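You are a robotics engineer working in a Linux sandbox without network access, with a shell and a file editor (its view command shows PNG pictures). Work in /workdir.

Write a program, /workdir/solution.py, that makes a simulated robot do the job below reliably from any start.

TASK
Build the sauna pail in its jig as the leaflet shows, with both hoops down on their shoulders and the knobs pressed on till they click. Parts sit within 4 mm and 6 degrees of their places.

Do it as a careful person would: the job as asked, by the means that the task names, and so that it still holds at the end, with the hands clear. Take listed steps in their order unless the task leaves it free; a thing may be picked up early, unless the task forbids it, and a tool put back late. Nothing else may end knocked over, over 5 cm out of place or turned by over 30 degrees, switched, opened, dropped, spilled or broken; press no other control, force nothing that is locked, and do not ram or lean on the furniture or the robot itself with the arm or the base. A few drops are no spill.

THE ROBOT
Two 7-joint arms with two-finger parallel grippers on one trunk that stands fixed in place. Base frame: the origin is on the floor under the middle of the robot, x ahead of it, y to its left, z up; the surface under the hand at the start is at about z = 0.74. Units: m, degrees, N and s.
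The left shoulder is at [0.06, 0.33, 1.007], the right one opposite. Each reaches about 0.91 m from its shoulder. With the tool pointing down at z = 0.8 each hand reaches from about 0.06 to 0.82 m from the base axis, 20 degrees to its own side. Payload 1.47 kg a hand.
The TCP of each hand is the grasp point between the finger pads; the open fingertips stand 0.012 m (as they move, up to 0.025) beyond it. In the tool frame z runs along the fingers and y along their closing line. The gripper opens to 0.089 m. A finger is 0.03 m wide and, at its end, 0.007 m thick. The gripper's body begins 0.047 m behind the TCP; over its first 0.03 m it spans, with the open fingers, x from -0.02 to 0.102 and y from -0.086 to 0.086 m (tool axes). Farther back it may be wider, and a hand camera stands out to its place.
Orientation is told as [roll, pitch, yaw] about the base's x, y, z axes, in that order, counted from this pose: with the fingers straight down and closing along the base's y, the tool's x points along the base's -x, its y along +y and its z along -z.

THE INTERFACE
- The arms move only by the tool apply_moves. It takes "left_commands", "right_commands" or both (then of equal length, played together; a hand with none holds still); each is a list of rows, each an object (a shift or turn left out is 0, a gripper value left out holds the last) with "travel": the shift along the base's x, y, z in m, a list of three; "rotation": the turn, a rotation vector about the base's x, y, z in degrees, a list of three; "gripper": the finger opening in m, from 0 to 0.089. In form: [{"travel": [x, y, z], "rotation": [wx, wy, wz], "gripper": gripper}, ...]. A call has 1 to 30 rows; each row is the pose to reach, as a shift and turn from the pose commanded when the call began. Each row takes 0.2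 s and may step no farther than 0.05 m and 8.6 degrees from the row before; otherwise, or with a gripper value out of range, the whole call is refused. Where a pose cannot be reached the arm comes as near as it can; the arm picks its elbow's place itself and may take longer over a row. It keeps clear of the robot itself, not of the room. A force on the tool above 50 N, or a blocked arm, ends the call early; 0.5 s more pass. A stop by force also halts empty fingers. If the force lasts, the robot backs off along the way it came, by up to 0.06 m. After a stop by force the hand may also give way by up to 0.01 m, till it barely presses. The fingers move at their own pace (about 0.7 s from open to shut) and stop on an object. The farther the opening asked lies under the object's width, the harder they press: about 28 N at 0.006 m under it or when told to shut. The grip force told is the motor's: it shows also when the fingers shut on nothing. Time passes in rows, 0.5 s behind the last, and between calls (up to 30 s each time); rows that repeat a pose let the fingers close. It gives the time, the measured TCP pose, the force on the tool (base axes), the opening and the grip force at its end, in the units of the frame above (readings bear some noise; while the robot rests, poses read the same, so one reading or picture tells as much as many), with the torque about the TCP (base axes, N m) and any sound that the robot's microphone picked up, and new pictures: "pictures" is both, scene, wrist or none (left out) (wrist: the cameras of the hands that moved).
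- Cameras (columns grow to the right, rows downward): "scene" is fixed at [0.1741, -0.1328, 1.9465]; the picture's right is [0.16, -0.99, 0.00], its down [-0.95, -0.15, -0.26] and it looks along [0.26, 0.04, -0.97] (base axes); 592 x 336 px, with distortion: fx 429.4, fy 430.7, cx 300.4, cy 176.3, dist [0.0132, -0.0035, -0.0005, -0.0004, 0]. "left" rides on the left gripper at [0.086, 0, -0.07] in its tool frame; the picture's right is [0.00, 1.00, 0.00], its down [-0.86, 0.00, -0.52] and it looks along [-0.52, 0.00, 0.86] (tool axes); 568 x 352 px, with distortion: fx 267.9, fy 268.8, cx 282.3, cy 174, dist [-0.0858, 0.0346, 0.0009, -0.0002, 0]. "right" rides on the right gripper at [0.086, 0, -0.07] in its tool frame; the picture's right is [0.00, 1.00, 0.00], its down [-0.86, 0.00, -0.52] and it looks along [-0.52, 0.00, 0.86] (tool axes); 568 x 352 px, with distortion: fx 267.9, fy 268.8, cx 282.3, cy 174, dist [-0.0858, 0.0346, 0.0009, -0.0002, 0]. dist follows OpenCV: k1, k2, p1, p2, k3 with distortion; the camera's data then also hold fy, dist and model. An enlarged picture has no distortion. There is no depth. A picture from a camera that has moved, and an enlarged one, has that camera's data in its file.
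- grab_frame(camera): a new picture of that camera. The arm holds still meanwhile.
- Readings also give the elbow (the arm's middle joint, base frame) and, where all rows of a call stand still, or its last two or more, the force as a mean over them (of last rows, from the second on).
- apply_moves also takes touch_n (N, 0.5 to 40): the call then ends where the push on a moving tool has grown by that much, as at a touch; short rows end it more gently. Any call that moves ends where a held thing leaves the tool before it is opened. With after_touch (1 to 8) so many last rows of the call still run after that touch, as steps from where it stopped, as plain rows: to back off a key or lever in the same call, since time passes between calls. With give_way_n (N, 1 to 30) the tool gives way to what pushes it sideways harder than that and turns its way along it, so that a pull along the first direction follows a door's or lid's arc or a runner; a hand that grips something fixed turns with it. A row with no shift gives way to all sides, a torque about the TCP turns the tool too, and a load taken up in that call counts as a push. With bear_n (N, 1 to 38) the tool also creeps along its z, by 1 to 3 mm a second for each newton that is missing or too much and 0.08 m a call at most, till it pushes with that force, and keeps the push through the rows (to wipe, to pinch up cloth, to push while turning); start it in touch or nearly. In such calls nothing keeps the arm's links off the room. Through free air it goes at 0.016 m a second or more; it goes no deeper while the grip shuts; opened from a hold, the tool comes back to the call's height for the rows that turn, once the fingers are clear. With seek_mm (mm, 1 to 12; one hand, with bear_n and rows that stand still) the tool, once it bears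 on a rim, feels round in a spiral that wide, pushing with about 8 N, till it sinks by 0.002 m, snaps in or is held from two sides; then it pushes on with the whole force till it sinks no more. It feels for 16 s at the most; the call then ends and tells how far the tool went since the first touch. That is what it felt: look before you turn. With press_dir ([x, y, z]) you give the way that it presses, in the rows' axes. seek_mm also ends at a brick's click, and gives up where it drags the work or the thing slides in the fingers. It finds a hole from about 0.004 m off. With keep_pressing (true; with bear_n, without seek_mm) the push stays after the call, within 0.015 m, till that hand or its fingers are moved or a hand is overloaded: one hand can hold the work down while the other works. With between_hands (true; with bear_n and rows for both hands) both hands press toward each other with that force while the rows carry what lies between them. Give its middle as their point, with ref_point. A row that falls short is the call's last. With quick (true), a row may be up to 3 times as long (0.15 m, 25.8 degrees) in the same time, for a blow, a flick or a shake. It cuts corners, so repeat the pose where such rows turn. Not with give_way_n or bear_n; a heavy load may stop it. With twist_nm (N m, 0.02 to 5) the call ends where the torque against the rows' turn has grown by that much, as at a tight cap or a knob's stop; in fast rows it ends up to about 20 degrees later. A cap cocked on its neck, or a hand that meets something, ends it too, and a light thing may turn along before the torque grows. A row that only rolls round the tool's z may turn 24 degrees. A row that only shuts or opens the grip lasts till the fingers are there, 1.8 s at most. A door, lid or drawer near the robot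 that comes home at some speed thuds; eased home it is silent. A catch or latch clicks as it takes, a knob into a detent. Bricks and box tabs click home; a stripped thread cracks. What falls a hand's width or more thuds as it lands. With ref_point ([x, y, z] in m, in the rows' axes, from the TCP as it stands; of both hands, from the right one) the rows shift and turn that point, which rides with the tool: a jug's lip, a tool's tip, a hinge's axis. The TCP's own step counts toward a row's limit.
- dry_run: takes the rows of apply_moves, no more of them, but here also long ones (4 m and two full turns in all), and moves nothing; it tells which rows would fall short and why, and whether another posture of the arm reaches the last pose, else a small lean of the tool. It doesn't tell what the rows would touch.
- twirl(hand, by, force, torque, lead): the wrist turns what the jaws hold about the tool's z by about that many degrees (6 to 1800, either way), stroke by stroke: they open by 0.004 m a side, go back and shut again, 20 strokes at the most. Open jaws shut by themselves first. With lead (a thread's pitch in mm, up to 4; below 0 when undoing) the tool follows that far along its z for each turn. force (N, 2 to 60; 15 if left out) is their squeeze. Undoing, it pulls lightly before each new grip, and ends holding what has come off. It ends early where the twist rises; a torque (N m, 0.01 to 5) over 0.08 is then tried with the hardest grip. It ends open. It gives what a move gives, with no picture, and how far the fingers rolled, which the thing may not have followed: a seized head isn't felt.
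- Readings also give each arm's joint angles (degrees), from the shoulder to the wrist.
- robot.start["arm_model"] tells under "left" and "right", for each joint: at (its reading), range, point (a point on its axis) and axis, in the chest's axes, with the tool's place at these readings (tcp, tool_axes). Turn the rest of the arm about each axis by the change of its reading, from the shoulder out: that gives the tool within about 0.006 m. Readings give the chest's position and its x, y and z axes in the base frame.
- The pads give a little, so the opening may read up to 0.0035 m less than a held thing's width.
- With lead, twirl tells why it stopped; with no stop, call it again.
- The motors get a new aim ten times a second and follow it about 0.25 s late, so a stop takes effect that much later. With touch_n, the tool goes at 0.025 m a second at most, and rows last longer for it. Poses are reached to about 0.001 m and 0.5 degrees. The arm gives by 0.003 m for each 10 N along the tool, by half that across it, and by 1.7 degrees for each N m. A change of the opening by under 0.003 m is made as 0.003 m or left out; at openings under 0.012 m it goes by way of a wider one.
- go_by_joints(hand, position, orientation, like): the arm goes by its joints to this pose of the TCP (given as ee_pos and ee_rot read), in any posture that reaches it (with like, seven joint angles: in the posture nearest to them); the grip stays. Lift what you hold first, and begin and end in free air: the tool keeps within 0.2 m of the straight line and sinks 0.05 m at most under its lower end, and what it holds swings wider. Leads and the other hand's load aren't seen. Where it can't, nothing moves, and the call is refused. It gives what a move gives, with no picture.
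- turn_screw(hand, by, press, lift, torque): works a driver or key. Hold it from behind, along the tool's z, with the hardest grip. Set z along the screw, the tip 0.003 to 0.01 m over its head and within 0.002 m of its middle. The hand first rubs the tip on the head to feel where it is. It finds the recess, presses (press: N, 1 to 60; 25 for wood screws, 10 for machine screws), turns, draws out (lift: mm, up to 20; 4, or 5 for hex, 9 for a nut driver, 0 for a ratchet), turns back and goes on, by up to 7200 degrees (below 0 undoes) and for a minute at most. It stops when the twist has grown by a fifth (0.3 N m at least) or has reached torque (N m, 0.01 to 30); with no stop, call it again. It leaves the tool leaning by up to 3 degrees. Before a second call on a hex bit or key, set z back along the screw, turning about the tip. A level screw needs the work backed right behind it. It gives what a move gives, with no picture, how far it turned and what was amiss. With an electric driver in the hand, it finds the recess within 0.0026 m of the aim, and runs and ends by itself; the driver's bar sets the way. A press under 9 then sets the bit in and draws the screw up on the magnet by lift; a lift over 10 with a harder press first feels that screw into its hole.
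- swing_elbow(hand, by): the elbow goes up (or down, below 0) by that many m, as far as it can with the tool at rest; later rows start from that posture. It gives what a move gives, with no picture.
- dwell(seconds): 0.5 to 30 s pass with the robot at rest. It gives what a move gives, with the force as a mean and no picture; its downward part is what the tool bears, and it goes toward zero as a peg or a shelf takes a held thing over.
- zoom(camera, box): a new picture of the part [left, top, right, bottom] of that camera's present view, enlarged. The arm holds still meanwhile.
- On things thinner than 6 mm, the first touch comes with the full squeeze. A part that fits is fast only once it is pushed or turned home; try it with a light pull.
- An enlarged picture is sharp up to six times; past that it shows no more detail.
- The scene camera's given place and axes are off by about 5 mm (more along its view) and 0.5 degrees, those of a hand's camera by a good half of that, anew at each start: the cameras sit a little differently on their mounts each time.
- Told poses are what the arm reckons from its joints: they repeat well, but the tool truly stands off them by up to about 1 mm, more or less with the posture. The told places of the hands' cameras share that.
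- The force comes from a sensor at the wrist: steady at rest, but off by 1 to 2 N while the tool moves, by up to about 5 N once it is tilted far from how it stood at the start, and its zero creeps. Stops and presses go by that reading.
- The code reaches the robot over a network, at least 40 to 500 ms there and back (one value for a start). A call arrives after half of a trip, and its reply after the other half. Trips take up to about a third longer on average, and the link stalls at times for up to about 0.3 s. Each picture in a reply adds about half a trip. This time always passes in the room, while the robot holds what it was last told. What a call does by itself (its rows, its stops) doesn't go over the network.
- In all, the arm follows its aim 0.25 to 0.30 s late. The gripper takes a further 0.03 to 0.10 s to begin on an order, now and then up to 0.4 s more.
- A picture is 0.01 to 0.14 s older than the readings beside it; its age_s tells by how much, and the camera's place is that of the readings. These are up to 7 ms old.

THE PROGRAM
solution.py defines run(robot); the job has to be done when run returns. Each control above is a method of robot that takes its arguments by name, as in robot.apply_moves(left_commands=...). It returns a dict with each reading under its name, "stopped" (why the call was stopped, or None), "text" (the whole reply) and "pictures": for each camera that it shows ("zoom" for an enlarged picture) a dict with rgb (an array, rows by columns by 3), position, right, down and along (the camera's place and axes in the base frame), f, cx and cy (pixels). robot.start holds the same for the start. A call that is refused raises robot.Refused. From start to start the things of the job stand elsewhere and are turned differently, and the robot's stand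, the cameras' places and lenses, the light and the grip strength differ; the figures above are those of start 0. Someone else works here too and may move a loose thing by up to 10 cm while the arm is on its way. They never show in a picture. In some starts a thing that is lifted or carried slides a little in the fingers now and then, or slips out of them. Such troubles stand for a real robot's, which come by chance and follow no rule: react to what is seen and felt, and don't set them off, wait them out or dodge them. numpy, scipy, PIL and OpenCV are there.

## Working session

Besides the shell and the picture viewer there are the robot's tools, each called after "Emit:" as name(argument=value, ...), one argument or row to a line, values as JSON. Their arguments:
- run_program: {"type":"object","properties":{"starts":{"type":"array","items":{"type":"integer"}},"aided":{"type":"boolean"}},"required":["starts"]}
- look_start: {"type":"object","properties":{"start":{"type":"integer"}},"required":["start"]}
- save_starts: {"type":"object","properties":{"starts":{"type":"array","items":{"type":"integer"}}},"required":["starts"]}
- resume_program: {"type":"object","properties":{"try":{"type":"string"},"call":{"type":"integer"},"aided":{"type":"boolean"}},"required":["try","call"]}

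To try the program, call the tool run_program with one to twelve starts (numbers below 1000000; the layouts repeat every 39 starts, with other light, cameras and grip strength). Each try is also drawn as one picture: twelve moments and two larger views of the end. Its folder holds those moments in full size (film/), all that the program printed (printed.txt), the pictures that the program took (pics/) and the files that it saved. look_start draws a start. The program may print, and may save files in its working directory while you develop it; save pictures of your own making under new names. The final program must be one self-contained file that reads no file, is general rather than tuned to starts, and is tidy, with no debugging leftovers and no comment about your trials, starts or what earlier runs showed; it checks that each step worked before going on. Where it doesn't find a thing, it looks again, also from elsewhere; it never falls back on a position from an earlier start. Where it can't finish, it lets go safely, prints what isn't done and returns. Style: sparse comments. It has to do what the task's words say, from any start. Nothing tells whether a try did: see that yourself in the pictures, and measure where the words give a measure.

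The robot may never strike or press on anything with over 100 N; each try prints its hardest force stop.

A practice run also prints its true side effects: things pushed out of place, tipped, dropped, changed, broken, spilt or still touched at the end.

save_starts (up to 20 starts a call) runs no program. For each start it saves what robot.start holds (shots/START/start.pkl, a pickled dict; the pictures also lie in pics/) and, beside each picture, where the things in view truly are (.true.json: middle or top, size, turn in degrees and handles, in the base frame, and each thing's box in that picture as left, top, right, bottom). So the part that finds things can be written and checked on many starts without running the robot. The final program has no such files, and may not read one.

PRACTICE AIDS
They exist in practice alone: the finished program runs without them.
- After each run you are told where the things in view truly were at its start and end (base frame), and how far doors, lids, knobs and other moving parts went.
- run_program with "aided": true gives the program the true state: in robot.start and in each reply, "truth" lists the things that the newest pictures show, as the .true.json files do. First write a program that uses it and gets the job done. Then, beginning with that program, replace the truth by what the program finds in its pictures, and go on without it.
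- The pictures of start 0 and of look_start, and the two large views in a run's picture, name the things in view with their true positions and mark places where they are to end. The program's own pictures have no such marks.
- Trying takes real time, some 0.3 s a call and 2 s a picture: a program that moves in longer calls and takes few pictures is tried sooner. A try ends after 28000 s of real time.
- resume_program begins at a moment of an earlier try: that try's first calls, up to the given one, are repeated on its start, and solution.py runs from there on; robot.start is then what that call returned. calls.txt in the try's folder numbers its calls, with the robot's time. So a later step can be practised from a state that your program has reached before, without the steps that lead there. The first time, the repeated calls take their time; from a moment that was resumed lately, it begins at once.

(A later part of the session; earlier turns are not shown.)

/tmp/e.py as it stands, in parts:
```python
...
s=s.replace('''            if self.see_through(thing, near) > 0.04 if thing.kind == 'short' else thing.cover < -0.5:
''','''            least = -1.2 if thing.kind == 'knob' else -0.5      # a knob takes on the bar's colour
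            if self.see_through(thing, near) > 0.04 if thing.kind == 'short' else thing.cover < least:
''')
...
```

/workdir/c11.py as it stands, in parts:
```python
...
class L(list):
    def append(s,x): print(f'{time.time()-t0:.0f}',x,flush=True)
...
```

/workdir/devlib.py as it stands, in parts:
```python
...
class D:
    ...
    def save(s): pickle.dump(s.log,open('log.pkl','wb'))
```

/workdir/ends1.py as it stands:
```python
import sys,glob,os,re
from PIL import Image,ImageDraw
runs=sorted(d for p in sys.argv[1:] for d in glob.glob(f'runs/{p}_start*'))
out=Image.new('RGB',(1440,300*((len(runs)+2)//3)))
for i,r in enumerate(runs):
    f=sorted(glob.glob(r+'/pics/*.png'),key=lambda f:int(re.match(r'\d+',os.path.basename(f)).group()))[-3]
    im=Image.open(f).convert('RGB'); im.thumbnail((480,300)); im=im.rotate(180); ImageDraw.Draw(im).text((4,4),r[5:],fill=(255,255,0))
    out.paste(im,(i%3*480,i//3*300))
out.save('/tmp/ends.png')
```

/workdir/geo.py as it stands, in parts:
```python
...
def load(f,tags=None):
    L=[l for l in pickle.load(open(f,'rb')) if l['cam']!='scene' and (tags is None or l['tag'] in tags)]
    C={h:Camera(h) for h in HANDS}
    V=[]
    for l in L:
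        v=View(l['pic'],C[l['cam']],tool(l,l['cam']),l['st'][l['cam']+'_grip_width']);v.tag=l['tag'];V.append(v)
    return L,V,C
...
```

```bash
cd /workdir && cat src/g_plan.py
```

```text
# ---------------------------------------------------------------- planning

CEILING = TABLE + 0.26      # above this, nothing on the table is in the way
STAND_OFF = pose(-0.05 * UP)
ELBOW_ROOM = 0.13
BRINK = 0.17                # what falls nearer than this to the table's edge may go over it
TOPPLING = [pose(R=ry(-lean)) for lean in (20, 40, 60, 75)]       # a stave falls inward if it falls


class Grasp:
    """A tool pose in a part's frame. Only a final grasp will do for fitting the part."""

    def __init__(self, tip, direction, closing, width, cost=0.0, final=False):
        self.width, self.cost, self.final, self.by_edges = width * MM, cost, final, abs(closing[1]) > 0.5
        self.opening = self.width + 0.014 * bool(width)
        R = np.array([np.cross(closing, direction), closing, direction]).T
        self.T = pose(np.array(tip) * MM - fingertip(self.width) * R[:, 2], R)

    def clears(self, solid):
        return gripper(self.opening).distance(put(inv(self.T), solid.skin)).min() > 0.003

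    def holds(self, opening):
        return max(self.width - 0.004, 0.001) < opening < self.width + 0.004


def stave_grasps(kind):
    lean, centre, width = ry(-LEAN), (2.6, 0, 113.5), 11.6
    sections = [(72, -2.0, 12.3, 35.6), (106, -3.0, 8.5, 33.9), (48, -1.3, 13.7, 36.2), (16, -0.4, 16.6, 37.6)]
    if kind == 'tall':
        lean, centre, width = np.eye(3), (PEG_X, 0, 162), 9.0
        sections.append((150, -3.3, 5.2, 24.6))
    for side, angle in itertools.product((1, -1), (0, 5, -5, 10, -10, 20, -20, 32, -32, 45, -45, 60, -60, 80, -80)):
        direction = lean @ rx(angle) @ -UP
        tip = centre + 11.5 * direction - [0, 9 * np.sin(np.radians(angle)), 0]
        yield Grasp(tip, direction, side * lean[:, 0], width, abs(angle) / 25, abs(angle) < 40)
    for z, inner, outer, width in sections:
        cost = 2 + abs(z - 72) / 30
        for side, way, angle in itertools.product((1, -1), (1, -1), (42, 54, 70, 90, 115)):
            direction = ry(-LEAN) @ rx(way * angle) @ -UP
            tip = [(inner + outer) / 2, 0, z] + 3 * direction
            yield Grasp(tip, direction, side * ry(-LEAN)[:, 0], outer - inner, cost + 0.5)
        for side, way, angle in itertools.product((1, -1), (1, -1), (15, 30, 42, 54, 70, 90, 110, 130)):
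            direction = ry(way * angle) @ -UP
            corner = 15.5 * abs(direction[2])
            x = inner + 1.6 + corner if way > 0 else outer + 0.7 - corner
            x = x if angle > 20 else outer - 2
            slide = (outer - 2 - x) / np.tan(np.radians(way * angle)) if 20 < angle else 0
            if angle > 20 or z > 100:
                yield Grasp((x, 0, z - slide), direction, (0, side, 0), width, cost)


def part_grasps(kind):
    if kind in STAVES:
        yield from stave_grasps(kind)
    elif kind in HOOPS:
        for side in (1, -1):
            yield Grasp((HOOP_RADIUS[kind] - 0.7, 0, 7), -UP, (side, 0, 0), 3.6, 0, True)
    else:
        slides = {0: 0, 20: 0.7, -20: 0.7, 55: 2, -55: 2} if kind == 'bar' else {0: 0, 8: 1.5, -8: 1.5}
        for (x, cost), angle in itertools.product(slides.items(), (0, 12, -12, 25, -25)):
            tip = x, 0, 2.5 + 14 * abs(np.sin(np.radians(angle)))
            yield Grasp(tip, ry(angle) @ -UP, (0, 1, 0), 22, cost + abs(angle) / 10, cost < 2)
    if kind == 'bar':
        for x, side in itertools.product((0, 40, -40), (1, -1)):
            yield Grasp((x, 2, BAR_HEIGHT / 2), (0, -1, 0), side * UP, BAR_HEIGHT, 3 + abs(x) / 40)
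    if kind == 'knob':
        for way, angle in itertools.product((1, -1), (45, 57, 123, 135)):
            yield Grasp((0, 0, 7.5), ry(way * angle) @ -UP, (0, 1, 0), 22, 4)


def hoop_presses(kind):
    """The shut fingers on a hoop's edge, leaning away from the staves."""
    for side, lean in itertools.product((1, -1), (15, 25)):
        edge = [HOOP_RADIUS[kind] - 2.3, 0, HOOP_HEIGHT + 1]
        yield Grasp(edge + ry(lean) @ [15.5, 0, 0], ry(lean) @ -UP, (0, side, 0), 0)


def touches(thing, along):
    """The shut fingers on the middle of a lying part's top."""
    skin, middle = thing.skin(), thing.middle[:2]
    top = [*middle, skin[np.linalg.norm(skin[:, :2] - middle, axis=1) < 0.008, 2].max()]
    corners = np.array(oblong(-15.5, 15.5, -7, 7, 0)) * MM
    for yaw, roll, pitch in itertools.product((0, 90, 180, 270), (0, 15, -15, 28, -28), (0, 25, -25)):
        R = rz(heading(along)) @ turn([roll, pitch, 0]) @ rz(yaw) @ DOWN
        tips = corners @ R.T
        tip = top - tips[tips[:, 2] < tips[:, 2].min() + MM].mean(0)
        R = thing.T[:3, :3].T @ R
        yield Grasp(put(inv(thing.T), tip) / MM, R[:, 2], R[:, 1], 0, (abs(roll) + abs(pitch)) / 20)


GRASPS = {kind: [grasp for grasp in part_grasps(kind) if grasp.clears(SOLIDS[kind])] for kind in KIT}
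PRESSES = {kind: list(hoop_presses(kind)) for kind in HOOPS}
PRESSES['knob'] = [Grasp((0, 0, KNOB_HEIGHT + 8), ry(lean) @ -UP, (0, 1, 0), 0, abs(lean) / 3) for lean in (0, 10, -10)]


def stances(kind, upright):
    """Ways to leave a part on the table: its turn and height when it is let go, and its turn at rest."""
    if kind in STAVES:
        return [(ry(-1.3), 0, np.eye(3))] if upright else [(R, 0, R) for R in LYING]
    if kind == 'knob':
        return [(R, height, R) for R in [np.eye(3) if upright else ry(-90)] for height in (0, 0.006)]
    return [(np.eye(3), 0, np.eye(3))] + [(rx(47), 0, np.eye(3))] * (kind == 'bar')


def alike(kind, T):
    """The poses in which a part looks the same, or into which the shutting fingers roll a stave that lies on edge."""
    if kind in STAVES and abs(T[2, 1]) > 0.9:
        return [T, flipped(Thing(kind, T), rz(-np.degrees(np.arctan(T[2, 0] / T[2, 1])))).T]
    if kind == 'knob' and 15 < tilt(T) < 165:
        T = pose(T[:3, 3], frame_about(T[:3, 2]))
    return [T @ pose(R=rz(yaw)) for yaw in range(0, 360, {'short': 360, 'tall': 360, 'bar': 180}.get(kind, 20))]


class Obstacles:
    """Points on the things around, each with the gap that should be kept from it and the overlap that it bears."""

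    def __init__(self, scene, things):
        self.table, rows = scene.table, [np.zeros((0, 5))]
        for thing in things:
            if thing in scene.built:
                want, give = (0.002, 0.002) if thing.kind == 'short' else (0.004, 0.0012)
            elif thing.kind == 'leaflet':
                want, give = 0.02, -0.002
            elif thing.kind in STAVES and tilt(thing.T) < 60:
                want, give = 0.009, -0.001
            else:
                want, give = 0.003, 0.0
            points = thing.skin()
            rows.append(np.c_[points, np.tile([want, give], (len(points), 1))])
        rows = np.concatenate(rows)
        self.rows = rows[np.argsort(rows[:, 2])]

    def room(self, solid, poses, berth=0.0):
        """One where the solid is well clear in all these poses, zero or less where it comes within the berth."""
        room = 1.0
        for T in poses:
            corners = put(T, solid.corners)
            low, high = corners.min(0) - 0.015, corners.max(0) + 0.015
            rows = self.rows[np.searchsorted(self.rows[:, 2], low[2]):]
            rows = rows[(rows[:, 0] > low[0]) & (rows[:, 0] < high[0]) & (rows[:, 1] > low[1]) & (rows[:, 1] < high[1])]
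            if len(rows):
                room = min(room, ((solid.distance(put(inv(T), rows[:, :3])) - berth + rows[:, 4]) / rows[:, 3]).min())
        return room

    def clear_of_arm(self, arm, q):
        _, joints, _ = arm.forward(q)
        points = np.r_[spread(joints[0, 3], joints[0, 4], 0.03), spread(joints[0, 4], joints[0, 6], 0.03)]
        rows = self.rows[np.searchsorted(self.rows[:, 2], points[:, 2].min() - 0.075):, :3]
        return points[:, 2].min() > self.table + 0.09 and (cKDTree(points).query(rows)[0] >= 0.075).all()


class Visit:
    """A hand at a part: the ways from there to free air, with and without the part, and the postures at their ends."""

    def __init__(self, hand, grasp, spot, q, cost):
        self.hand, self.grasp, self.spot, self.q, self.cost = hand, grasp, spot, q, cost
        self.tool, self.opening, self.rest = spot @ grasp.T, grasp.opening, spot
        self.empty = self.loaded = None
        self.checked = False


class Planner:
    """Finds grasps and stops on the way for the scene as it is now."""

    def __init__(self, arms, scene, shun=None):
        self.arms, self.scene, self.shun = arms, scene, shun
        self.visited, self.obstacles, self.cleared = {}, {}, {}

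    def around(self, thing, loose_only=False):
        if (thing, loose_only) not in self.obstacles:
            others = [t for t in self.scene.things if t is not thing and not (loose_only and t not in self.scene.loose)]
            self.obstacles[thing, loose_only] = Obstacles(self.scene, others)
        return self.obstacles[thing, loose_only]

    def apart(self, hand, T):
        """By how much the gripper keeps clear of the trunk and both arms' columns."""
        corners = put(T, gripper(0.05).corners)
        trunk = np.maximum(corners[:, 0] - 0.1, np.abs(corners[:, 1]) - 0.33).min()
        return min(trunk, *(flat_distance(corners, arm.point[0]).min() - (0.125 if name == hand else 0.19)
                            for name, arm in self.arms.items()))

    def lane(self, hand, corners, q, outline):
        """The way on from these tool poses, straight up until the outline clears the ceiling; and the posture there."""
        arm, T = self.arms[hand], corners[-1]
        points = put(T, outline)
        pivot, gate, rise = points[points[:, 2] < points[:, 2].min() + 0.005].mean(0), T, 0.0
        for _ in range(2):
            rise += max(CEILING - put(gate, outline)[:, 2].min(), 0)
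            gate = arm.eased(shifted(T, rise * UP), pivot + rise * UP)
        tops = (shifted(T, height * UP) for height in np.linspace(rise, 0, 27))
        way = corners + [next((top for top in tops if arm.stretch(top) < REACH), T), gate]
        postures, ok = arm.inverse(np.array(way), q)
        smooth = np.abs(postures - q)[:, 4].max() < 60 and (postures[:, 5] * np.sign(q[5])).min() > 8
        if ok.all() and smooth and arm.slack(postures).min() > 7 and min(self.apart(hand, T) for T in way) > -0.005:
            return way, postures[-1]

    def visits(self, hand, thing, spot, grasps):
        """For each grasp that the hand can take on the part at this spot, its visits."""
        known = self.visited.setdefault((hand, thing, spot.tobytes()), {})
        new = [grasp for grasp in grasps if grasp not in known]
        known.update({grasp: [] for grasp in new})
        floor = self.scene.table - (0.003 if spot is thing.T else 0.001)
        options = [(grasp, T) for T in alike(thing.kind, spot) for grasp in new
                   if (T @ grasp.T)[2, 2] < -0.42 and lowest(T @ grasp.T, gripper(grasp.width)) > floor]
        if options:
            arm, obstacles = self.arms[hand], self.around(thing)
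            tools = np.array([T @ grasp.T for grasp, T in options])
            for (grasp, T), tool, q, ok in zip(options, tools, *arm.postures(tools)):
                if ok and arm.slack(q) > 9 and abs(q[5]) > 12 and q[3] > 35 and self.apart(hand, tool) > 0:
                    room = min(obstacles.room(gripper(opening), [tool]) for opening in (grasp.opening, grasp.width))
                    if room > 0:
                        strain = max(0, 55 - q[3]) / 15 + max(0, 20 - arm.slack(q)) / 10 + 2 * (1 + tool[2, 2])
                        strain += max(0, 1 - self.apart(hand, tool) / 0.05)
                        misses = (gap(tool, blocked) for blocked in self.scene.blocked)
                        strain += sum(6 * np.exp(-angle / 12) for distance, angle in misses if distance < 0.03)
                        known[grasp].append(Visit(hand, grasp, T, q, 6 * (1 - room) ** 2 + strain))
        return {grasp: known[grasp] for grasp in grasps if known[grasp]}

    def passable(self, visit, thing):
        """Works out a visit's lanes, and what their narrowness adds to its cost."""
        if not visit.checked:
            visit.checked = True
            room = self.empty_room(visit, thing)
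            if room > 0 and visit.grasp.width:
                room = min(room, self.loaded_room(visit, thing))
            visit.cost += 3 * (1 - room) ** 2 if room > 0 else np.inf
        return visit.cost < np.inf

    def empty_room(self, visit, thing):
        arm, obstacles, tool = self.arms[visit.hand], self.around(thing), visit.tool
        hand = gripper(visit.grasp.opening)
        lane = self.lane(visit.hand, [tool, arm.eased(tool @ STAND_OFF)], visit.q, hand.corners)
        room = obstacles.room(hand, polyline(lane[0], 0.012, 9)) if lane and obstacles.clear_of_arm(arm, visit.q) else 0
        if room > 0:
            visit.empty, way = lane, polyline(lane[0][:2], 0.012, 9)
            for opening in visit.grasp.opening + np.array([0.008, 0.016]):
                if obstacles.room(gripper(opening), way) >= 1 and lowest(tool, gripper(opening)) > self.scene.table:
                    visit.opening = opening
        return room

    def loaded_room(self, visit, thing):
        obstacles, loose = self.around(thing), self.around(thing, loose_only=True)
        tool, hand, held = visit.tool, gripper(visit.grasp.width), inv(visit.grasp.T)
        corners = [tool, self.arms[visit.hand].eased(shifted(tool, 0.03 * UP))]
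        visit.loaded = self.lane(visit.hand, corners, visit.q, np.r_[hand.corners, put(held, thing.solid.corners)])
        if not visit.loaded:
            return 0
        way, lifted = polyline(visit.loaded[0], 0.012, 9)[1:], polyline(visit.loaded[0][1:], 0.025, 9)
        touching = max(0, 0.4 - loose.room(thing.solid, [visit.spot]))
        return min(obstacles.room(hand, way), obstacles.room(thing.solid, [T @ held for T in lifted]) + 1,
                   loose.room(thing.solid, [T @ held for T in way]) + touching)

    def way_up(self, visit, thing):
        """The way to free air with a part. From the table's edge it first goes inward, as low as there is room for."""
        scene, obstacles, arm = self.scene, self.around(thing), self.arms[visit.hand]
        hand, held = gripper(visit.grasp.width), inv(visit.grasp.T)
        shifts = np.reshape([grid((-0.18, 0.19), (-0.21, 0.22), z, 0.03) for z in (0.05, 0.075, 0.11, 0.15)], (-1, 3))
        spots, jig = thing.middle + shifts, scene.jig[:3, 3]
        gain = np.minimum(scene.inset(spots), BRINK) - scene.inset(thing.middle)
        gain -= 0.3 * shifts[:, 2] + 0.1 * flat_distance(spots, thing.middle)
        gain[(flat_distance(spots, jig) < 0.14) | (flat_distance(spots - shifts / 2, jig) < 0.11)] = 0
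        standing = cKDTree(obstacles.rows[obstacles.rows[:, 2] > scene.table + 0.06, :2])
        worth = gain + 0.3 * np.minimum(standing.query(spots[:, :2])[0], 0.12)

        def clear(way):
            return all(obstacles.room(solid, [T @ offset], min(0.004 * k, 0.015)) > 0
                       for k, T in enumerate(polyline(way, 0.012, 9))
                       for solid, offset in ((thing.solid, held), (hand, np.eye(4))))

        for shift in (shifts[k] for k in np.argsort(-worth) if gain[k] > 0.015):
            corners = [shifted(visit.tool, shift * UP), shifted(visit.tool, shift)]
            if max(map(arm.stretch, corners)) < REACH and clear(corners):
                lane = self.lane(visit.hand, corners, visit.q, np.r_[hand.corners, put(held, thing.solid.corners)])
                postures = arm.inverse(np.array(polyline(corners, 0.04, 9)), visit.q)[0]
                if lane and clear(lane[0]) and all(obstacles.clear_of_arm(arm, q) for q in postures):
                    return lane[0]
        return visit.loaded[0][2:]

    def reachable(self, thing, spot, grasps):
        return any(self.passable(visit, thing) for hand in HANDS
                   for visits in self.visits(hand, thing, spot, grasps).values() for visit in visits)

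    def transfer(self, thing, start, spot, grasps):
        """The best way to take a part from one pose to another in one of these grasps: cost, pick and place."""
        options = []
        for hand in HANDS:
            picks = self.visits(hand, thing, start, grasps)
            hopeful = [grasp for grasp in picks if min(visit.cost for visit in picks[grasp]) < np.inf]
            for grasp, places in self.visits(hand, thing, spot, hopeful).items():
                options += [(grasp.cost + a.cost + b.cost, a, b) for a in picks[grasp] for b in places]
        best = None
        for cost, a, b in sorted(options, key=lambda option: option[0]):
            if cost == np.inf or best and cost > best[0] - 0.3:
                break
            if self.passable(b, thing) and self.passable(a, thing):
                cost = a.grasp.cost + a.cost + b.cost
                best = (cost, a, b) if not best or cost < best[0] else best
        return best

    def clearings(self, thing, upright):
        """Free places on the table, first those that both hands reach well: poses to let go in, and poses at rest."""
        if (thing, upright) in self.cleared:
            return self.cleared[thing, upright]
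        scene, solid, spots = self.scene, thing.solid, self.cleared.setdefault((thing, upright), [])
        points = put(scene.jig, grid((-0.2, 0.25), (-0.62, 0.63), 0.0, 0.02).reshape(-1, 3))
        free = cKDTree(self.around(thing).rows[:, :2]).query(points[:, :2], distance_upper_bound=0.2)[0]
        free = np.minimum(free, scene.inset(points) - 0.05) * (flat_distance(points, scene.jig[:3, 3]) > 0.12)
        reach = np.array([flat_distance(points, arm.point[0]) for arm in self.arms.values()])
        worth = np.minimum(free, solid.radius + 0.04) - 0.2 * np.maximum(reach.max(0) - 0.58, 0)
        worth[(free < 0.035) | (reach.min(0) < 0.27) | self.shunned(thing, points)] = -1

        def on_table(point, R):
            T = pose(point - R @ solid.middle, R)
            return shifted(T, (scene.table - lowest(T, solid)) * UP)

        while worth.max() > -1 and len(spots) < 100 * len(stances(thing.kind, upright)):
            point = points[worth.argmax()]
            worth[np.linalg.norm(points - point, axis=1) < 0.07] = -1
            for (R, height, resting), yaw in itertools.product(stances(thing.kind, upright), range(0, 360, 45)):
                T, rest = shifted(on_table(point, rz(yaw) @ R), height * UP), on_table(point, rz(yaw) @ resting)
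                poses = [T, rest] + [rest @ fall for fall in TOPPLING if upright and thing.kind in STAVES]
                if not (yaw and upright and thing.kind in (*HOOPS, 'knob')) \
                        and scene.inset(put(poses[-1], solid.corners)).min() > 0.01 \
                        and self.around(thing).room(solid, poses) >= 1:
                    spots.append((T, rest))
        return spots

    def props(self, thing):
        """Places to stand a stave where the jig's rim or a rack keeps it from tipping over."""
        walls = [(self.scene.jig, k * PITCH, RIM_RADIUS, 0) for k in range(14) if thing.kind == 'tall']
        walls += [(rack.T, yaw, RACK_SIDE, y) for rack in self.scene.fixtures if rack.kind == 'rack'
                  for yaw in (90, -90) for y in (-116, 23, 116)]
        spots = [T @ pose(R=rz(yaw)) @ pose(np.array([x + 2.3, y, 0]) * MM) for T, yaw, x, y in walls]
        return [(T, T) for T in spots if not self.shunned(thing, T[:3, 3])
                and self.around(thing).room(thing.solid, [T]) > 0.3
                and self.around(thing, loose_only=True).room(thing.solid, [T]) >= 1]

    def shunned(self, thing, points):
        return bool(self.shun) and cKDTree(self.shun.skin()).query(points)[0] < ELBOW_ROOM + thing.solid.radius

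    def route(self, thing, start, goals, stops):
        """The first transfer of a way to one of the goals with this many stops.

        The last stop is upright. A stave that is let go by its edges may tip over there, so it is better off at a prop.
        """
        grasps = GRASPS[thing.kind]
        if stops == 0:
            ways = [self.transfer(thing, start, goal, [grasp for grasp in grasps if grasp.final]) for goal in goals]
            return min(filter(None, ways), key=lambda way: way[0], default=None) if goals else (0,)
        if not self.reachable(thing, start, grasps):
            return None
        tippy = thing.kind in STAVES and stops == 1
        props = self.props(thing) if tippy else []
        best, tried = None, 0
        for k, (spot, rest) in enumerate(props + self.clearings(thing, stops == 1)):
            way = self.transfer(thing, start, spot, grasps)
            cost = way and way[0] + (0.5 if k < len(props) else 4 * (tippy and way[1].grasp.by_edges))
            if way and (not best or cost < best[0]):
                onward = self.route(thing, rest, goals, stops - 1)
                if onward and (not best or cost + onward[0] < best[0]):
                    best, way[2].rest = (cost + onward[0], *way[1:]), rest
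            tried += bool(best) and k >= len(props)
            if tried > 24 / stops:
                break
        return best

    def choose(self, things, goals):
        """Of these parts the one that is easiest to bring nearer to a goal: cost, stops, part, pick and place.

        Those that could be knocked off the table go early.
        """
        finals = [grasp for thing in things[:1] for grasp in GRASPS[thing.kind] if grasp.final]
        if goals and not any(self.reachable(thing, goal, finals) for goal in goals for thing in things[:2]):
            return None
        options = []
        for stops in range(0 if goals else 1, 3):
            for thing in things:
                way = self.route(thing, thing.T, goals, stops)
                if way:
                    doubt, brink = max(0, 0.3 - thing.quality), max(0, 0.12 - self.scene.inset(thing.middle))
                    options.append((way[0] + 5 * stops + 10 * doubt - 15 * brink, stops, thing, *way[1:]))
                if stops and options and min(option[0] for option in options) < 5 * stops + 5:
                    break
            if options and min(option[0] for option in options) < 5 * stops + 9:
                break
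        return min(options, key=lambda option: option[0], default=None)

    def movable(self, thing, start):
        return any(self.route(thing, start, [], stops) for stops in (1, 2))

    def in_the_way(self, thing, goals):
        """The loose parts without which this one could be taken, or at least slid."""
        def among(things):
            return Planner(self.arms, self.scene.variant(things))

        others = [other for other in self.scene.loose if other is not thing]
        others.sort(key=lambda other: -np.linalg.norm(other.middle - thing.middle))
        for free in (lambda kept: among(kept).choose([thing], goals), lambda kept: among(kept).drag(thing)):
            kept = [thing]
            if free(kept):
                for other in others:
                    kept += [other] if free(kept + [other]) else []
                return [other for other in others if other not in kept]
        return []

    def drag(self, thing):
        """How to slide a lying part to where it can be picked up: the visit, and the tool's way along the table."""
        along = thing.T[:3, 0 if thing.kind == 'bar' else 2]
        obstacles, loose = self.around(thing), self.around(thing, loose_only=True)
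        buried = loose.room(thing.solid, [shifted(thing.T, 0.01 * UP)]) < -1
        if thing.kind not in (*STAVES, 'bar') or abs(along[2]) > 0.5 or buried or self.movable(thing, thing.T):
            return None
        grasps, along, options = list(touches(thing, along)), unit(along * [1, 1, 0]), []
        shifts = itertools.product(np.arange(-4, 5) * 0.035, (0, 0.016, -0.016, 0.035, -0.035, 0.06, -0.06))
        for a, b in sorted(shifts, key=lambda shift: np.hypot(*shift))[1:]:
            steps = [0, a * along, a * along + b * np.cross(UP, along)]
            way = polyline([shifted(thing.T, step) for step in steps], 0.01, 9)
            if self.scene.inset(put(way[-1], thing.solid.middle)) < 0.035 \
                    or obstacles.room(thing.solid, way) < min(obstacles.room(thing.solid, way[:1]), 0) - 1 \
                    or loose.room(thing.solid, way) < min(loose.room(thing.solid, way[:1]), 0.5) - 0.1:
                continue
            slide = self.transfer(thing, thing.T, way[-1], grasps)
            if slide and gap(slide[1].tool, slide[2].tool)[1] < 1:
                tools = [shifted(slide[1].tool, step) for step in steps]
                lift = self.transfer(thing, way[-1], way[-1], GRASPS[thing.kind])
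                if lift and obstacles.room(gripper(0), polyline(tools, 0.01, 9)) > 0.3:
                    options.append((slide[0] + lift[0] + 20 * np.hypot(a, b), way[-1], slide[1], tools))
        for _, end, visit, tools in sorted(options, key=lambda option: option[0])[:6]:
            if self.movable(thing, end):
                return visit, tools
```

```bash
cd /workdir && cat > x31.py <<'E'
import glob,json,os,re,sys,numpy as np
from PIL import Image,ImageDraw
r=sys.argv[1];lo,hi=int(sys.argv[2]),int(sys.argv[3])
fs=sorted(glob.glob(f'runs/{r}/pics/*.json'),key=lambda f:int(re.match(r'\d+',os.path.basename(f)).group()))[3:]
calls=[l.split()[-1] for l in open(f'runs/{r}/calls.txt') if l[0].isdigit()]
idx=[j+1 for j,c in enumerate(calls) if c in('grab_frame','zoom')]
ims=[]
for f,c in zip(fs,idx):
    if lo<=c<=hi:
        p=json.load(open(f));print(c,os.path.basename(f),np.round(p['position'],3),np.round(p['along'],2))
        im=Image.open(f[:-4]+'png').convert('RGB').rotate(180);im.thumbnail((500,310));ImageDraw.Draw(im).text((4,4),f'call {c}',fill=(255,255,0));ims.append(im)
out=Image.new('RGB',(500*3,310*((len(ims)+2)//3)))
for j,im in enumerate(ims): out.paste(im,(j%3*500,j//3*310))
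out.save('/tmp/s.png')
E
python x31.py 066_start423 812 882; cat src/c_parts.py
```

```text
813 874_right.json [ 0.268 -0.39   1.093] [ 0.41  0.31 -0.86]
816 877_right.json [ 0.268 -0.39   0.886] [ 0.41  0.32 -0.86]
828 890_zoom.json [ 0.428 -0.097  1.071] [ 0.    0.52 -0.86]
835 897_right.json [ 0.429 -0.098  1.087] [-0.    0.52 -0.86]
839 901_right.json [ 0.43  -0.097  1.109] [ 0.    0.52 -0.86]
842 904_right.json [ 0.43  -0.097  1.109] [-0.    0.52 -0.86]
854 916_right.json [ 0.39  -0.394  1.077] [-0.66  0.16 -0.73]
857 919_right.json [ 0.39  -0.394  0.869] [-0.67  0.16 -0.73]
870 932_right.json [ 0.198 -0.215  1.119] [ 0.43  0.04 -0.9 ]
873 936_right.json [ 0.206 -0.604  1.119] [ 0.43  0.32 -0.84]
876 939_right.json [ 0.455 -0.749  1.119] [-0.05  0.63 -0.77]
879 942_right.json [ 0.649 -0.49   1.14 ] [-0.47  0.17 -0.87]
882 945_right.json [ 0.4   -0.389  1.18 ] [ 0.06  0.02 -1.  ]


# ---------------------------------------------------------------- the kit, in mm

APOTHEM = 68.7      # pail's axis to a stave's inner face, at its foot
PITCH = 360 / 14
LEAN = 1.6          # degrees by which the inner face leans inward
GROOVE_FLOOR = 10.0
RIM_RADIUS = 100.8
RACK_FLOOR, RACK_SIDE = 10.0, 28.0
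NECK_TOP, TALL_HEIGHT = 175.0, 199.0
PEG_X = 0.7
SHOULDER = {'wide': 31.3, 'narrow': 95.2}
HOOP_RADIUS = {'wide': 84.85, 'narrow': 79.35}
HOOP_HEIGHT, BAR_HEIGHT, KNOB_HEIGHT = 17.0, 14.0, 18.0
RACK_SLOTS = 46.33 * np.arange(-3, 4)
LYING = ry(-88.4), ry(93.5), ry(90) @ rz(102.9), ry(90) @ rz(-102.9)       # a stave on its face, back or edges
KNOB_LEANS = 0, 90, 141, 180        # a knob on its foot, on its side, on its rim and dome, on its dome


def stave_pieces():
    """The origin is the middle of the inner face's lower edge; x points out of the pail."""
    def ring(z, thickness, chamfer=0.0):
        inner = APOTHEM - z * np.tan(np.radians(LEAN)) + chamfer
        outer, half = APOTHEM + thickness - chamfer, np.pi / 14
        y = inner * np.tan(half) - 0.2 - chamfer
        arc = np.linspace(-1, 1, 5) * (half - (0.2 + chamfer) / outer)
        return [(inner - APOTHEM, y, z), (inner - APOTHEM, -y, z)] + \
               [(outer * np.cos(a) - APOTHEM, outer * np.sin(a), z) for a in arc]
    return [[ring(0.4, 17.1), ring(30, 16.2)], [ring(30, 13.65), ring(48.5, 13.65)],
            [ring(48.5, 13.65), ring(95, 10.95)], [ring(95, 8.45), ring(113.5, 8.45)],
            [ring(113.5, 8.45), ring(124.6, 6.8, 0.2)]]


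def rack_pieces():
    x = np.r_[RACK_SLOTS[0] - 19.8, np.c_[RACK_SLOTS - 9.6, RACK_SLOTS + 9.6].ravel(), RACK_SLOTS[-1] + 19.8]
    blocks = [box(a, b, -RACK_SIDE, RACK_SIDE, RACK_FLOOR, 26.6) for a, b in x.reshape(-1, 2)]
    return [box(x[0], x[-1], -RACK_SIDE, RACK_SIDE, 0, RACK_FLOOR)] + blocks


SOLIDS = {
    'short': Solid(stave_pieces(), PALE, sheen=PINE),
    'tall': Solid(stave_pieces() + [[oblong(-2.4, 4.8, -13.6, 13.6, 124.6), oblong(-4.2, 5.6, -11, 11, NECK_TOP)],
                                    [circle(4, NECK_TOP, 12, PEG_X), circle(3.9, TALL_HEIGHT - 0.4, 12, PEG_X)]], RED),
    'wide': Solid(tube(83.75, 86.0, 0, HOOP_HEIGHT, 40), RED, 5, COPPER),
    'narrow': Solid(tube(78.25, 80.5, 0, HOOP_HEIGHT, 40), RED, 5, COPPER),
    'bar': Solid([box(-83, 83, -11, 11, 0, BAR_HEIGHT)], RED),
    'knob': Solid([[circle(11, 0), circle(11, 15)], [circle(11, 15), circle(5, KNOB_HEIGHT)]], DARK, 2.5),
    'base': Solid([[circle(70, 20, 14), circle(70, 31.6, 14)]], PALE),
    'rim': Solid(tube(86.6, RIM_RADIUS, 0, 27.7, 28), BROWN, 5),
    'floor': Solid([[circle(87, 0, 28), circle(87, GROOVE_FLOOR, 28)], box(-120, 120, -11, 11, 0, 5)], BROWN, 8),
    'rack': Solid(rack_pieces(), BROWN, 5),
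    'leaflet': Solid([[oblong(0, 4, -214, 214, 0), oblong(150, 154, -214, 214, 265)]], PAPER, 9),
}
SOLIDS['neck'] = Solid([piece / MM for piece in SOLIDS['tall'].pieces[5:]], RED, 2)
JIG = ('base', 'rim', 'floor')
NAMES = {'short': 'short stave', 'tall': 'tall stave', 'wide': 'wide hoop', 'narrow': 'narrow hoop',
         'bar': 'handle bar', 'knob': 'knob'}


def fingertip(opening):
    """How far the fingertips stand beyond the TCP; they swing on links of 55 mm."""
    return np.sqrt(0.055 ** 2 - (opening / 2 - 0.009) ** 2) - 0.030


@functools.cache
def gripper_solid(width):
    half, tip = width / 2, fingertip(width * MM) / MM
    swing = np.arcsin((half - 9) / 55) + np.radians(30)
    y, z = 35 + 59 * np.sin(swing), -100 + 59 * np.cos(swing)
    knuckle = [(half, tip - 48), (10, -100), (45, -100), (y + 3, z - 3), (y, z + 3), (half + 18, tip - 46)]
    finger = [box(-15.5, 15.5, half, half + 7, tip - 48, tip), box(-10, 10, half, half + 13, tip - 50, tip - 10),
              [[(x, y, z) for y, z in knuckle] for x in (-17, 17)]]
    body = [[oblong(-38, 38, -50, 50, -150), oblong(-23, 26, -53, 53, -46)], box(-58, -30, -15, 15, -122, -85),
            box(68, 110, -14, 14, -104, -66), [oblong(25, 45, -6, 6, -135), oblong(75, 95, -6, 6, -90)],
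            [circle(48, -290, 8), circle(48, -150, 8)]]
    return Solid(finger + [np.array(piece) * [-1, -1, 1] for piece in finger] + body, DARK, 25)


def gripper(opening):
    return gripper_solid(2 * round(opening / (2 * MM)))
```

View /tmp/s.png

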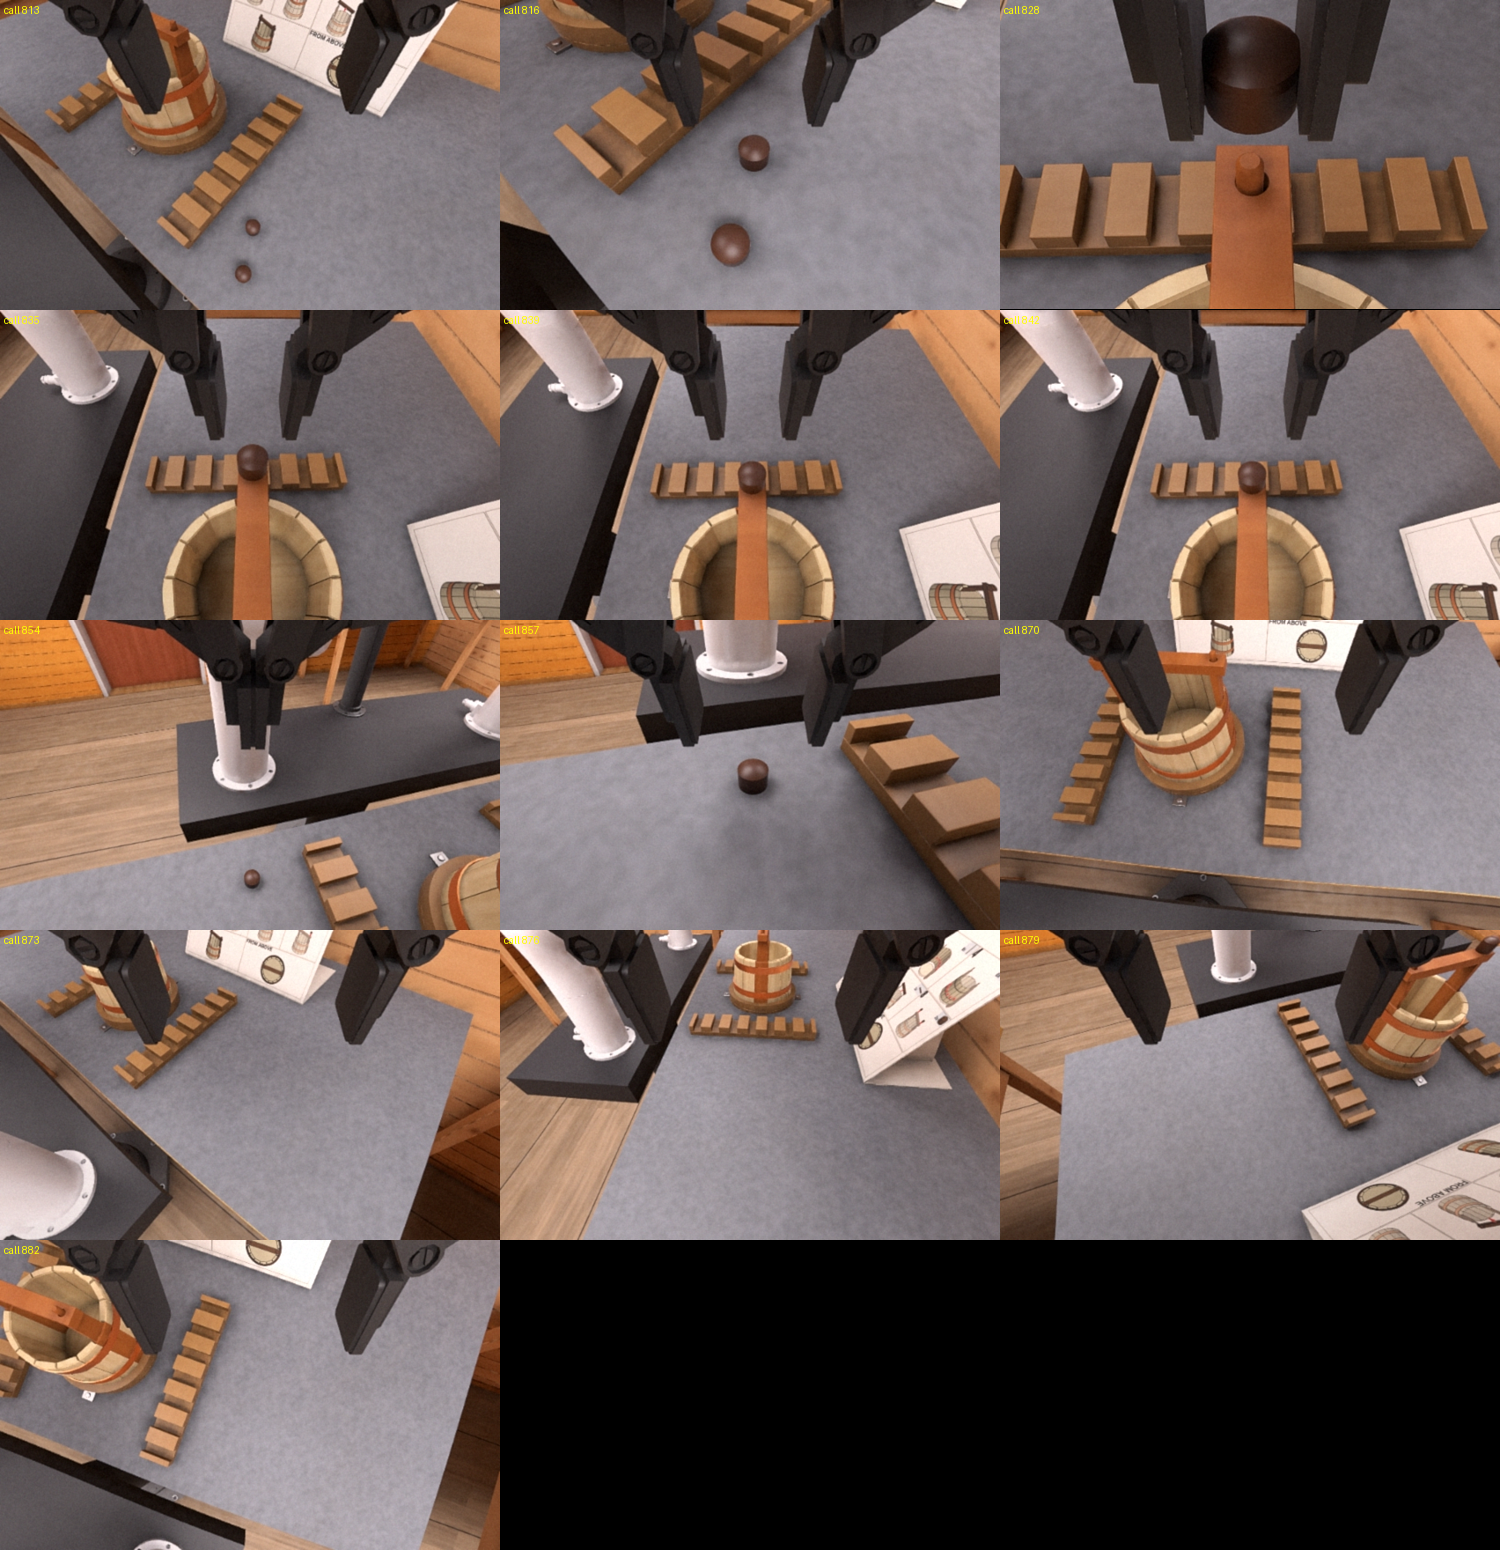

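```bash
cd /workdir && for d in $(ls -d runs/0[3-6]*_start* | sort); do n=$(grep -c "left the tool" $d/printed.txt); l=$(grep -E "^Not in place|^The pail is built" $d/printed.txt | tail -1 | cut -c1-40); echo "${d#runs/} $n $l"; done | awk '{k=$1; if ($3!="The") print; else ok++; s+=$2; if($2>0) w++; n++} END {print n" runs",ok" built",s" slips",w" runs with slips"}'; cat dev.py; cat mk.sh
```

```text
031_start261 0 
032_start261 0 
033_start261 0 
034_start261 0 
035_start261 0 
036_start261 0 
038_start273 0 Not in place: knob.
038_start276 0 Not in place: short stave, short stave, 
038_start277 0 Not in place: wide hoop, knob.
038_start279 0 Not in place: knob, knob.
040_start281 0 
040_start282 0 
040_start287 1 
042_start335 0 Not in place: short stave, wide hoop, na
043_start342 0 
044_start342 0 
045_start342 0 
046_start342 0 
047_start342 0 
048_start342 0 
049_start342 0 
050_start342 0 
051_start342 0 
057_start389 1 Not in place: short stave, wide hoop, na
059_start393 1 Not in place: knob.
060_start393 0 
065_start417 2 Not in place: knob.
066_start423 2 Not in place: knob.
141 runs 113 built 29 slips 21 runs with slips


import pickle,traceback,time
np.set_printoptions(suppress=True,legacy='1.25')
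def _draw(view,k=1.5):
    im=cv2.resize(view.rgb,None,fx=k,fy=k,interpolation=cv2.INTER_CUBIC)
    for t in view.staged:
        i,o=visible_edges(t,view,500)
        if len(i)==0: continue
        uv=(view.project(put(t.T,t.solid.edge[i]))+0.5)*k-0.5
        for p,q in zip(uv,o): cv2.circle(im,(int(p[0]*16),int(p[1]*16)),13,(0,255,0) if q else (0,120,255),-1,cv2.LINE_AA,4)
    return im
_N=[0];_LOG=[];_CALLS=[0]
def _note(self,tag,view):
    _N[0]+=1;cv2.imwrite(f'n{_N[0]:03d}_{tag}.jpg',_draw(view)[...,::-1])
Looker.note=_note
def _state(b):
    S=b.scene;f=lambda ts:[(t.kind,t.T,t.quality,t.cover) for t in ts]
    return dict(fixtures=f(S.fixtures),built=f(S.built),loose=f(S.loose),outline=S.outline,seated=[t.seated for t in S.built],parked=set(b.parked),held=b.held and f([b.held]),
                cams={h:dict(c.__dict__,mounts=list(c.mounts[:40]),swatches=list(c.swatches)) for h,c in b.rig.cameras.items()})
class _Spy:
    def __init__(s,r): s.r=r;s.start=r.start;s.Refused=r.Refused;s.n=0;s.texts=[];s.truth=None
    def __getattr__(s,k):
        def f(**a):
            s.n+=1;o=getattr(s.r,k)(**a);s.texts.append((s.n,k,{x:y for x,y in a.items()},o['text']));s.truth=o.get('truth') or s.truth;return o
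        return f
RESUME=None;FAULT={}
def _fault(self,hand):
    k=self.held.kind;v=FAULT.get(k)
    if v and v.pop(0):
        self.rig.grip(hand,self.rig.opening(hand)+0.012);raise Mishap('injected drop of '+k)
Looker.fault=_fault
_KIND={'short pale stave':'short','tall brown stave':'tall','wide copper hoop':'wide','narrow copper hoop':'narrow','pail handle bar':'bar','handle knob':'knob'}
def _restore(b,st):
    def f(ts):
        out=[]
        for k,T,q,c in ts: t=Thing(k,T);t.quality,t.cover=q,c;out.append(t)
        return out
    S=b.scene;S.fixtures,S.built,S.loose,S.outline=f(st['fixtures']),f(st['built']),f(st['loose']),st['outline']
    for t,x in zip(S.built,st.get('seated',[True]*19)): t.seated=x
    b.parked=set(st['parked']);b.held=f(st['held'])[0] if st['held'] else None
    for h,c in b.rig.cameras.items(): c.__dict__.update(st['cams'][h])
    b.__dict__.update(st.get('extra',{}))
def run(robot):
    spy=_Spy(robot)
    if RESUME:
        D=pickle.load(open(f'/workdir/runs/{RESUME[0]}/marks.pkl','rb'));spy.start={**D['start'],**robot.start};spy.n=RESUME[1]
    b=Builder(spy);rig=b.rig;ov=rig.view;marks={}
    if RESUME: _restore(b,D['marks'][RESUME[1]])
    def view(name,picture):
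        _LOG.append(dict(cam=name,truth=spy.truth,pic={**picture,'rgb':cv2.imencode('.jpg',picture['rgb'],[cv2.IMWRITE_JPEG_QUALITY,95,cv2.IMWRITE_JPEG_SAMPLING_FACTOR,cv2.IMWRITE_JPEG_SAMPLING_FACTOR_444])[1]},n=spy.n,st={k:v for k,v in rig.now.items() if k not in('pictures','truth','text')},tag='',state=_state(b) if b.scene.outline is not None else None))
        return ov(name,picture)
    def mark(what=''):
        marks[spy.n]=_state(b);print(f'@{spy.n}',what,end=' ')
    rig.view=view;b.mark=mark
    import io,sys
    out=io.StringIO()
    try:
        with contextlib.redirect_stdout(out): MAIN(b)
    except Exception:
        print(traceback.format_exc()[-500:]);print(spy.texts[-1][3][:500])
    if spy.truth: spy.grab_frame(camera='scene');_LOG.append(dict(cam='scene',truth=spy.truth))
    open('dev.txt','w').write(out.getvalue())
    import re
    ls=[re.sub(r'^.*?Looking again: ','',l)[:45] for l in out.getvalue().splitlines() if 'Looking again' in l]
    print([(l,len(list(g))) for l,g in itertools.groupby(ls)][:8]);print(out.getvalue().splitlines()[-1][-150:])
    import resource;print('clock',rig.now['clock'],'cpu',round(time.process_time()),'MB',resource.getrusage(0).ru_maxrss//1024)
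    [pickle.dump(_LOG[i:i+250],open(f'log{i//250}.pkl','wb')) for i in range(0,len(_LOG),250)];pickle.dump(dict(start={k:v for k,v in spy.start.items() if k!='pictures'},marks=marks,texts=spy.texts),open('marks.pkl','wb'))
def MAIN(b):
    try: b.build()
    finally: b.finish()
cd /workdir; cat src/*.py dev.py $1 > solution.py; python -c "import solution"
```

```bash
cd /workdir && cmp solution.py v/final_066.py && python ends1.py 066
```

```text
(no output)
```

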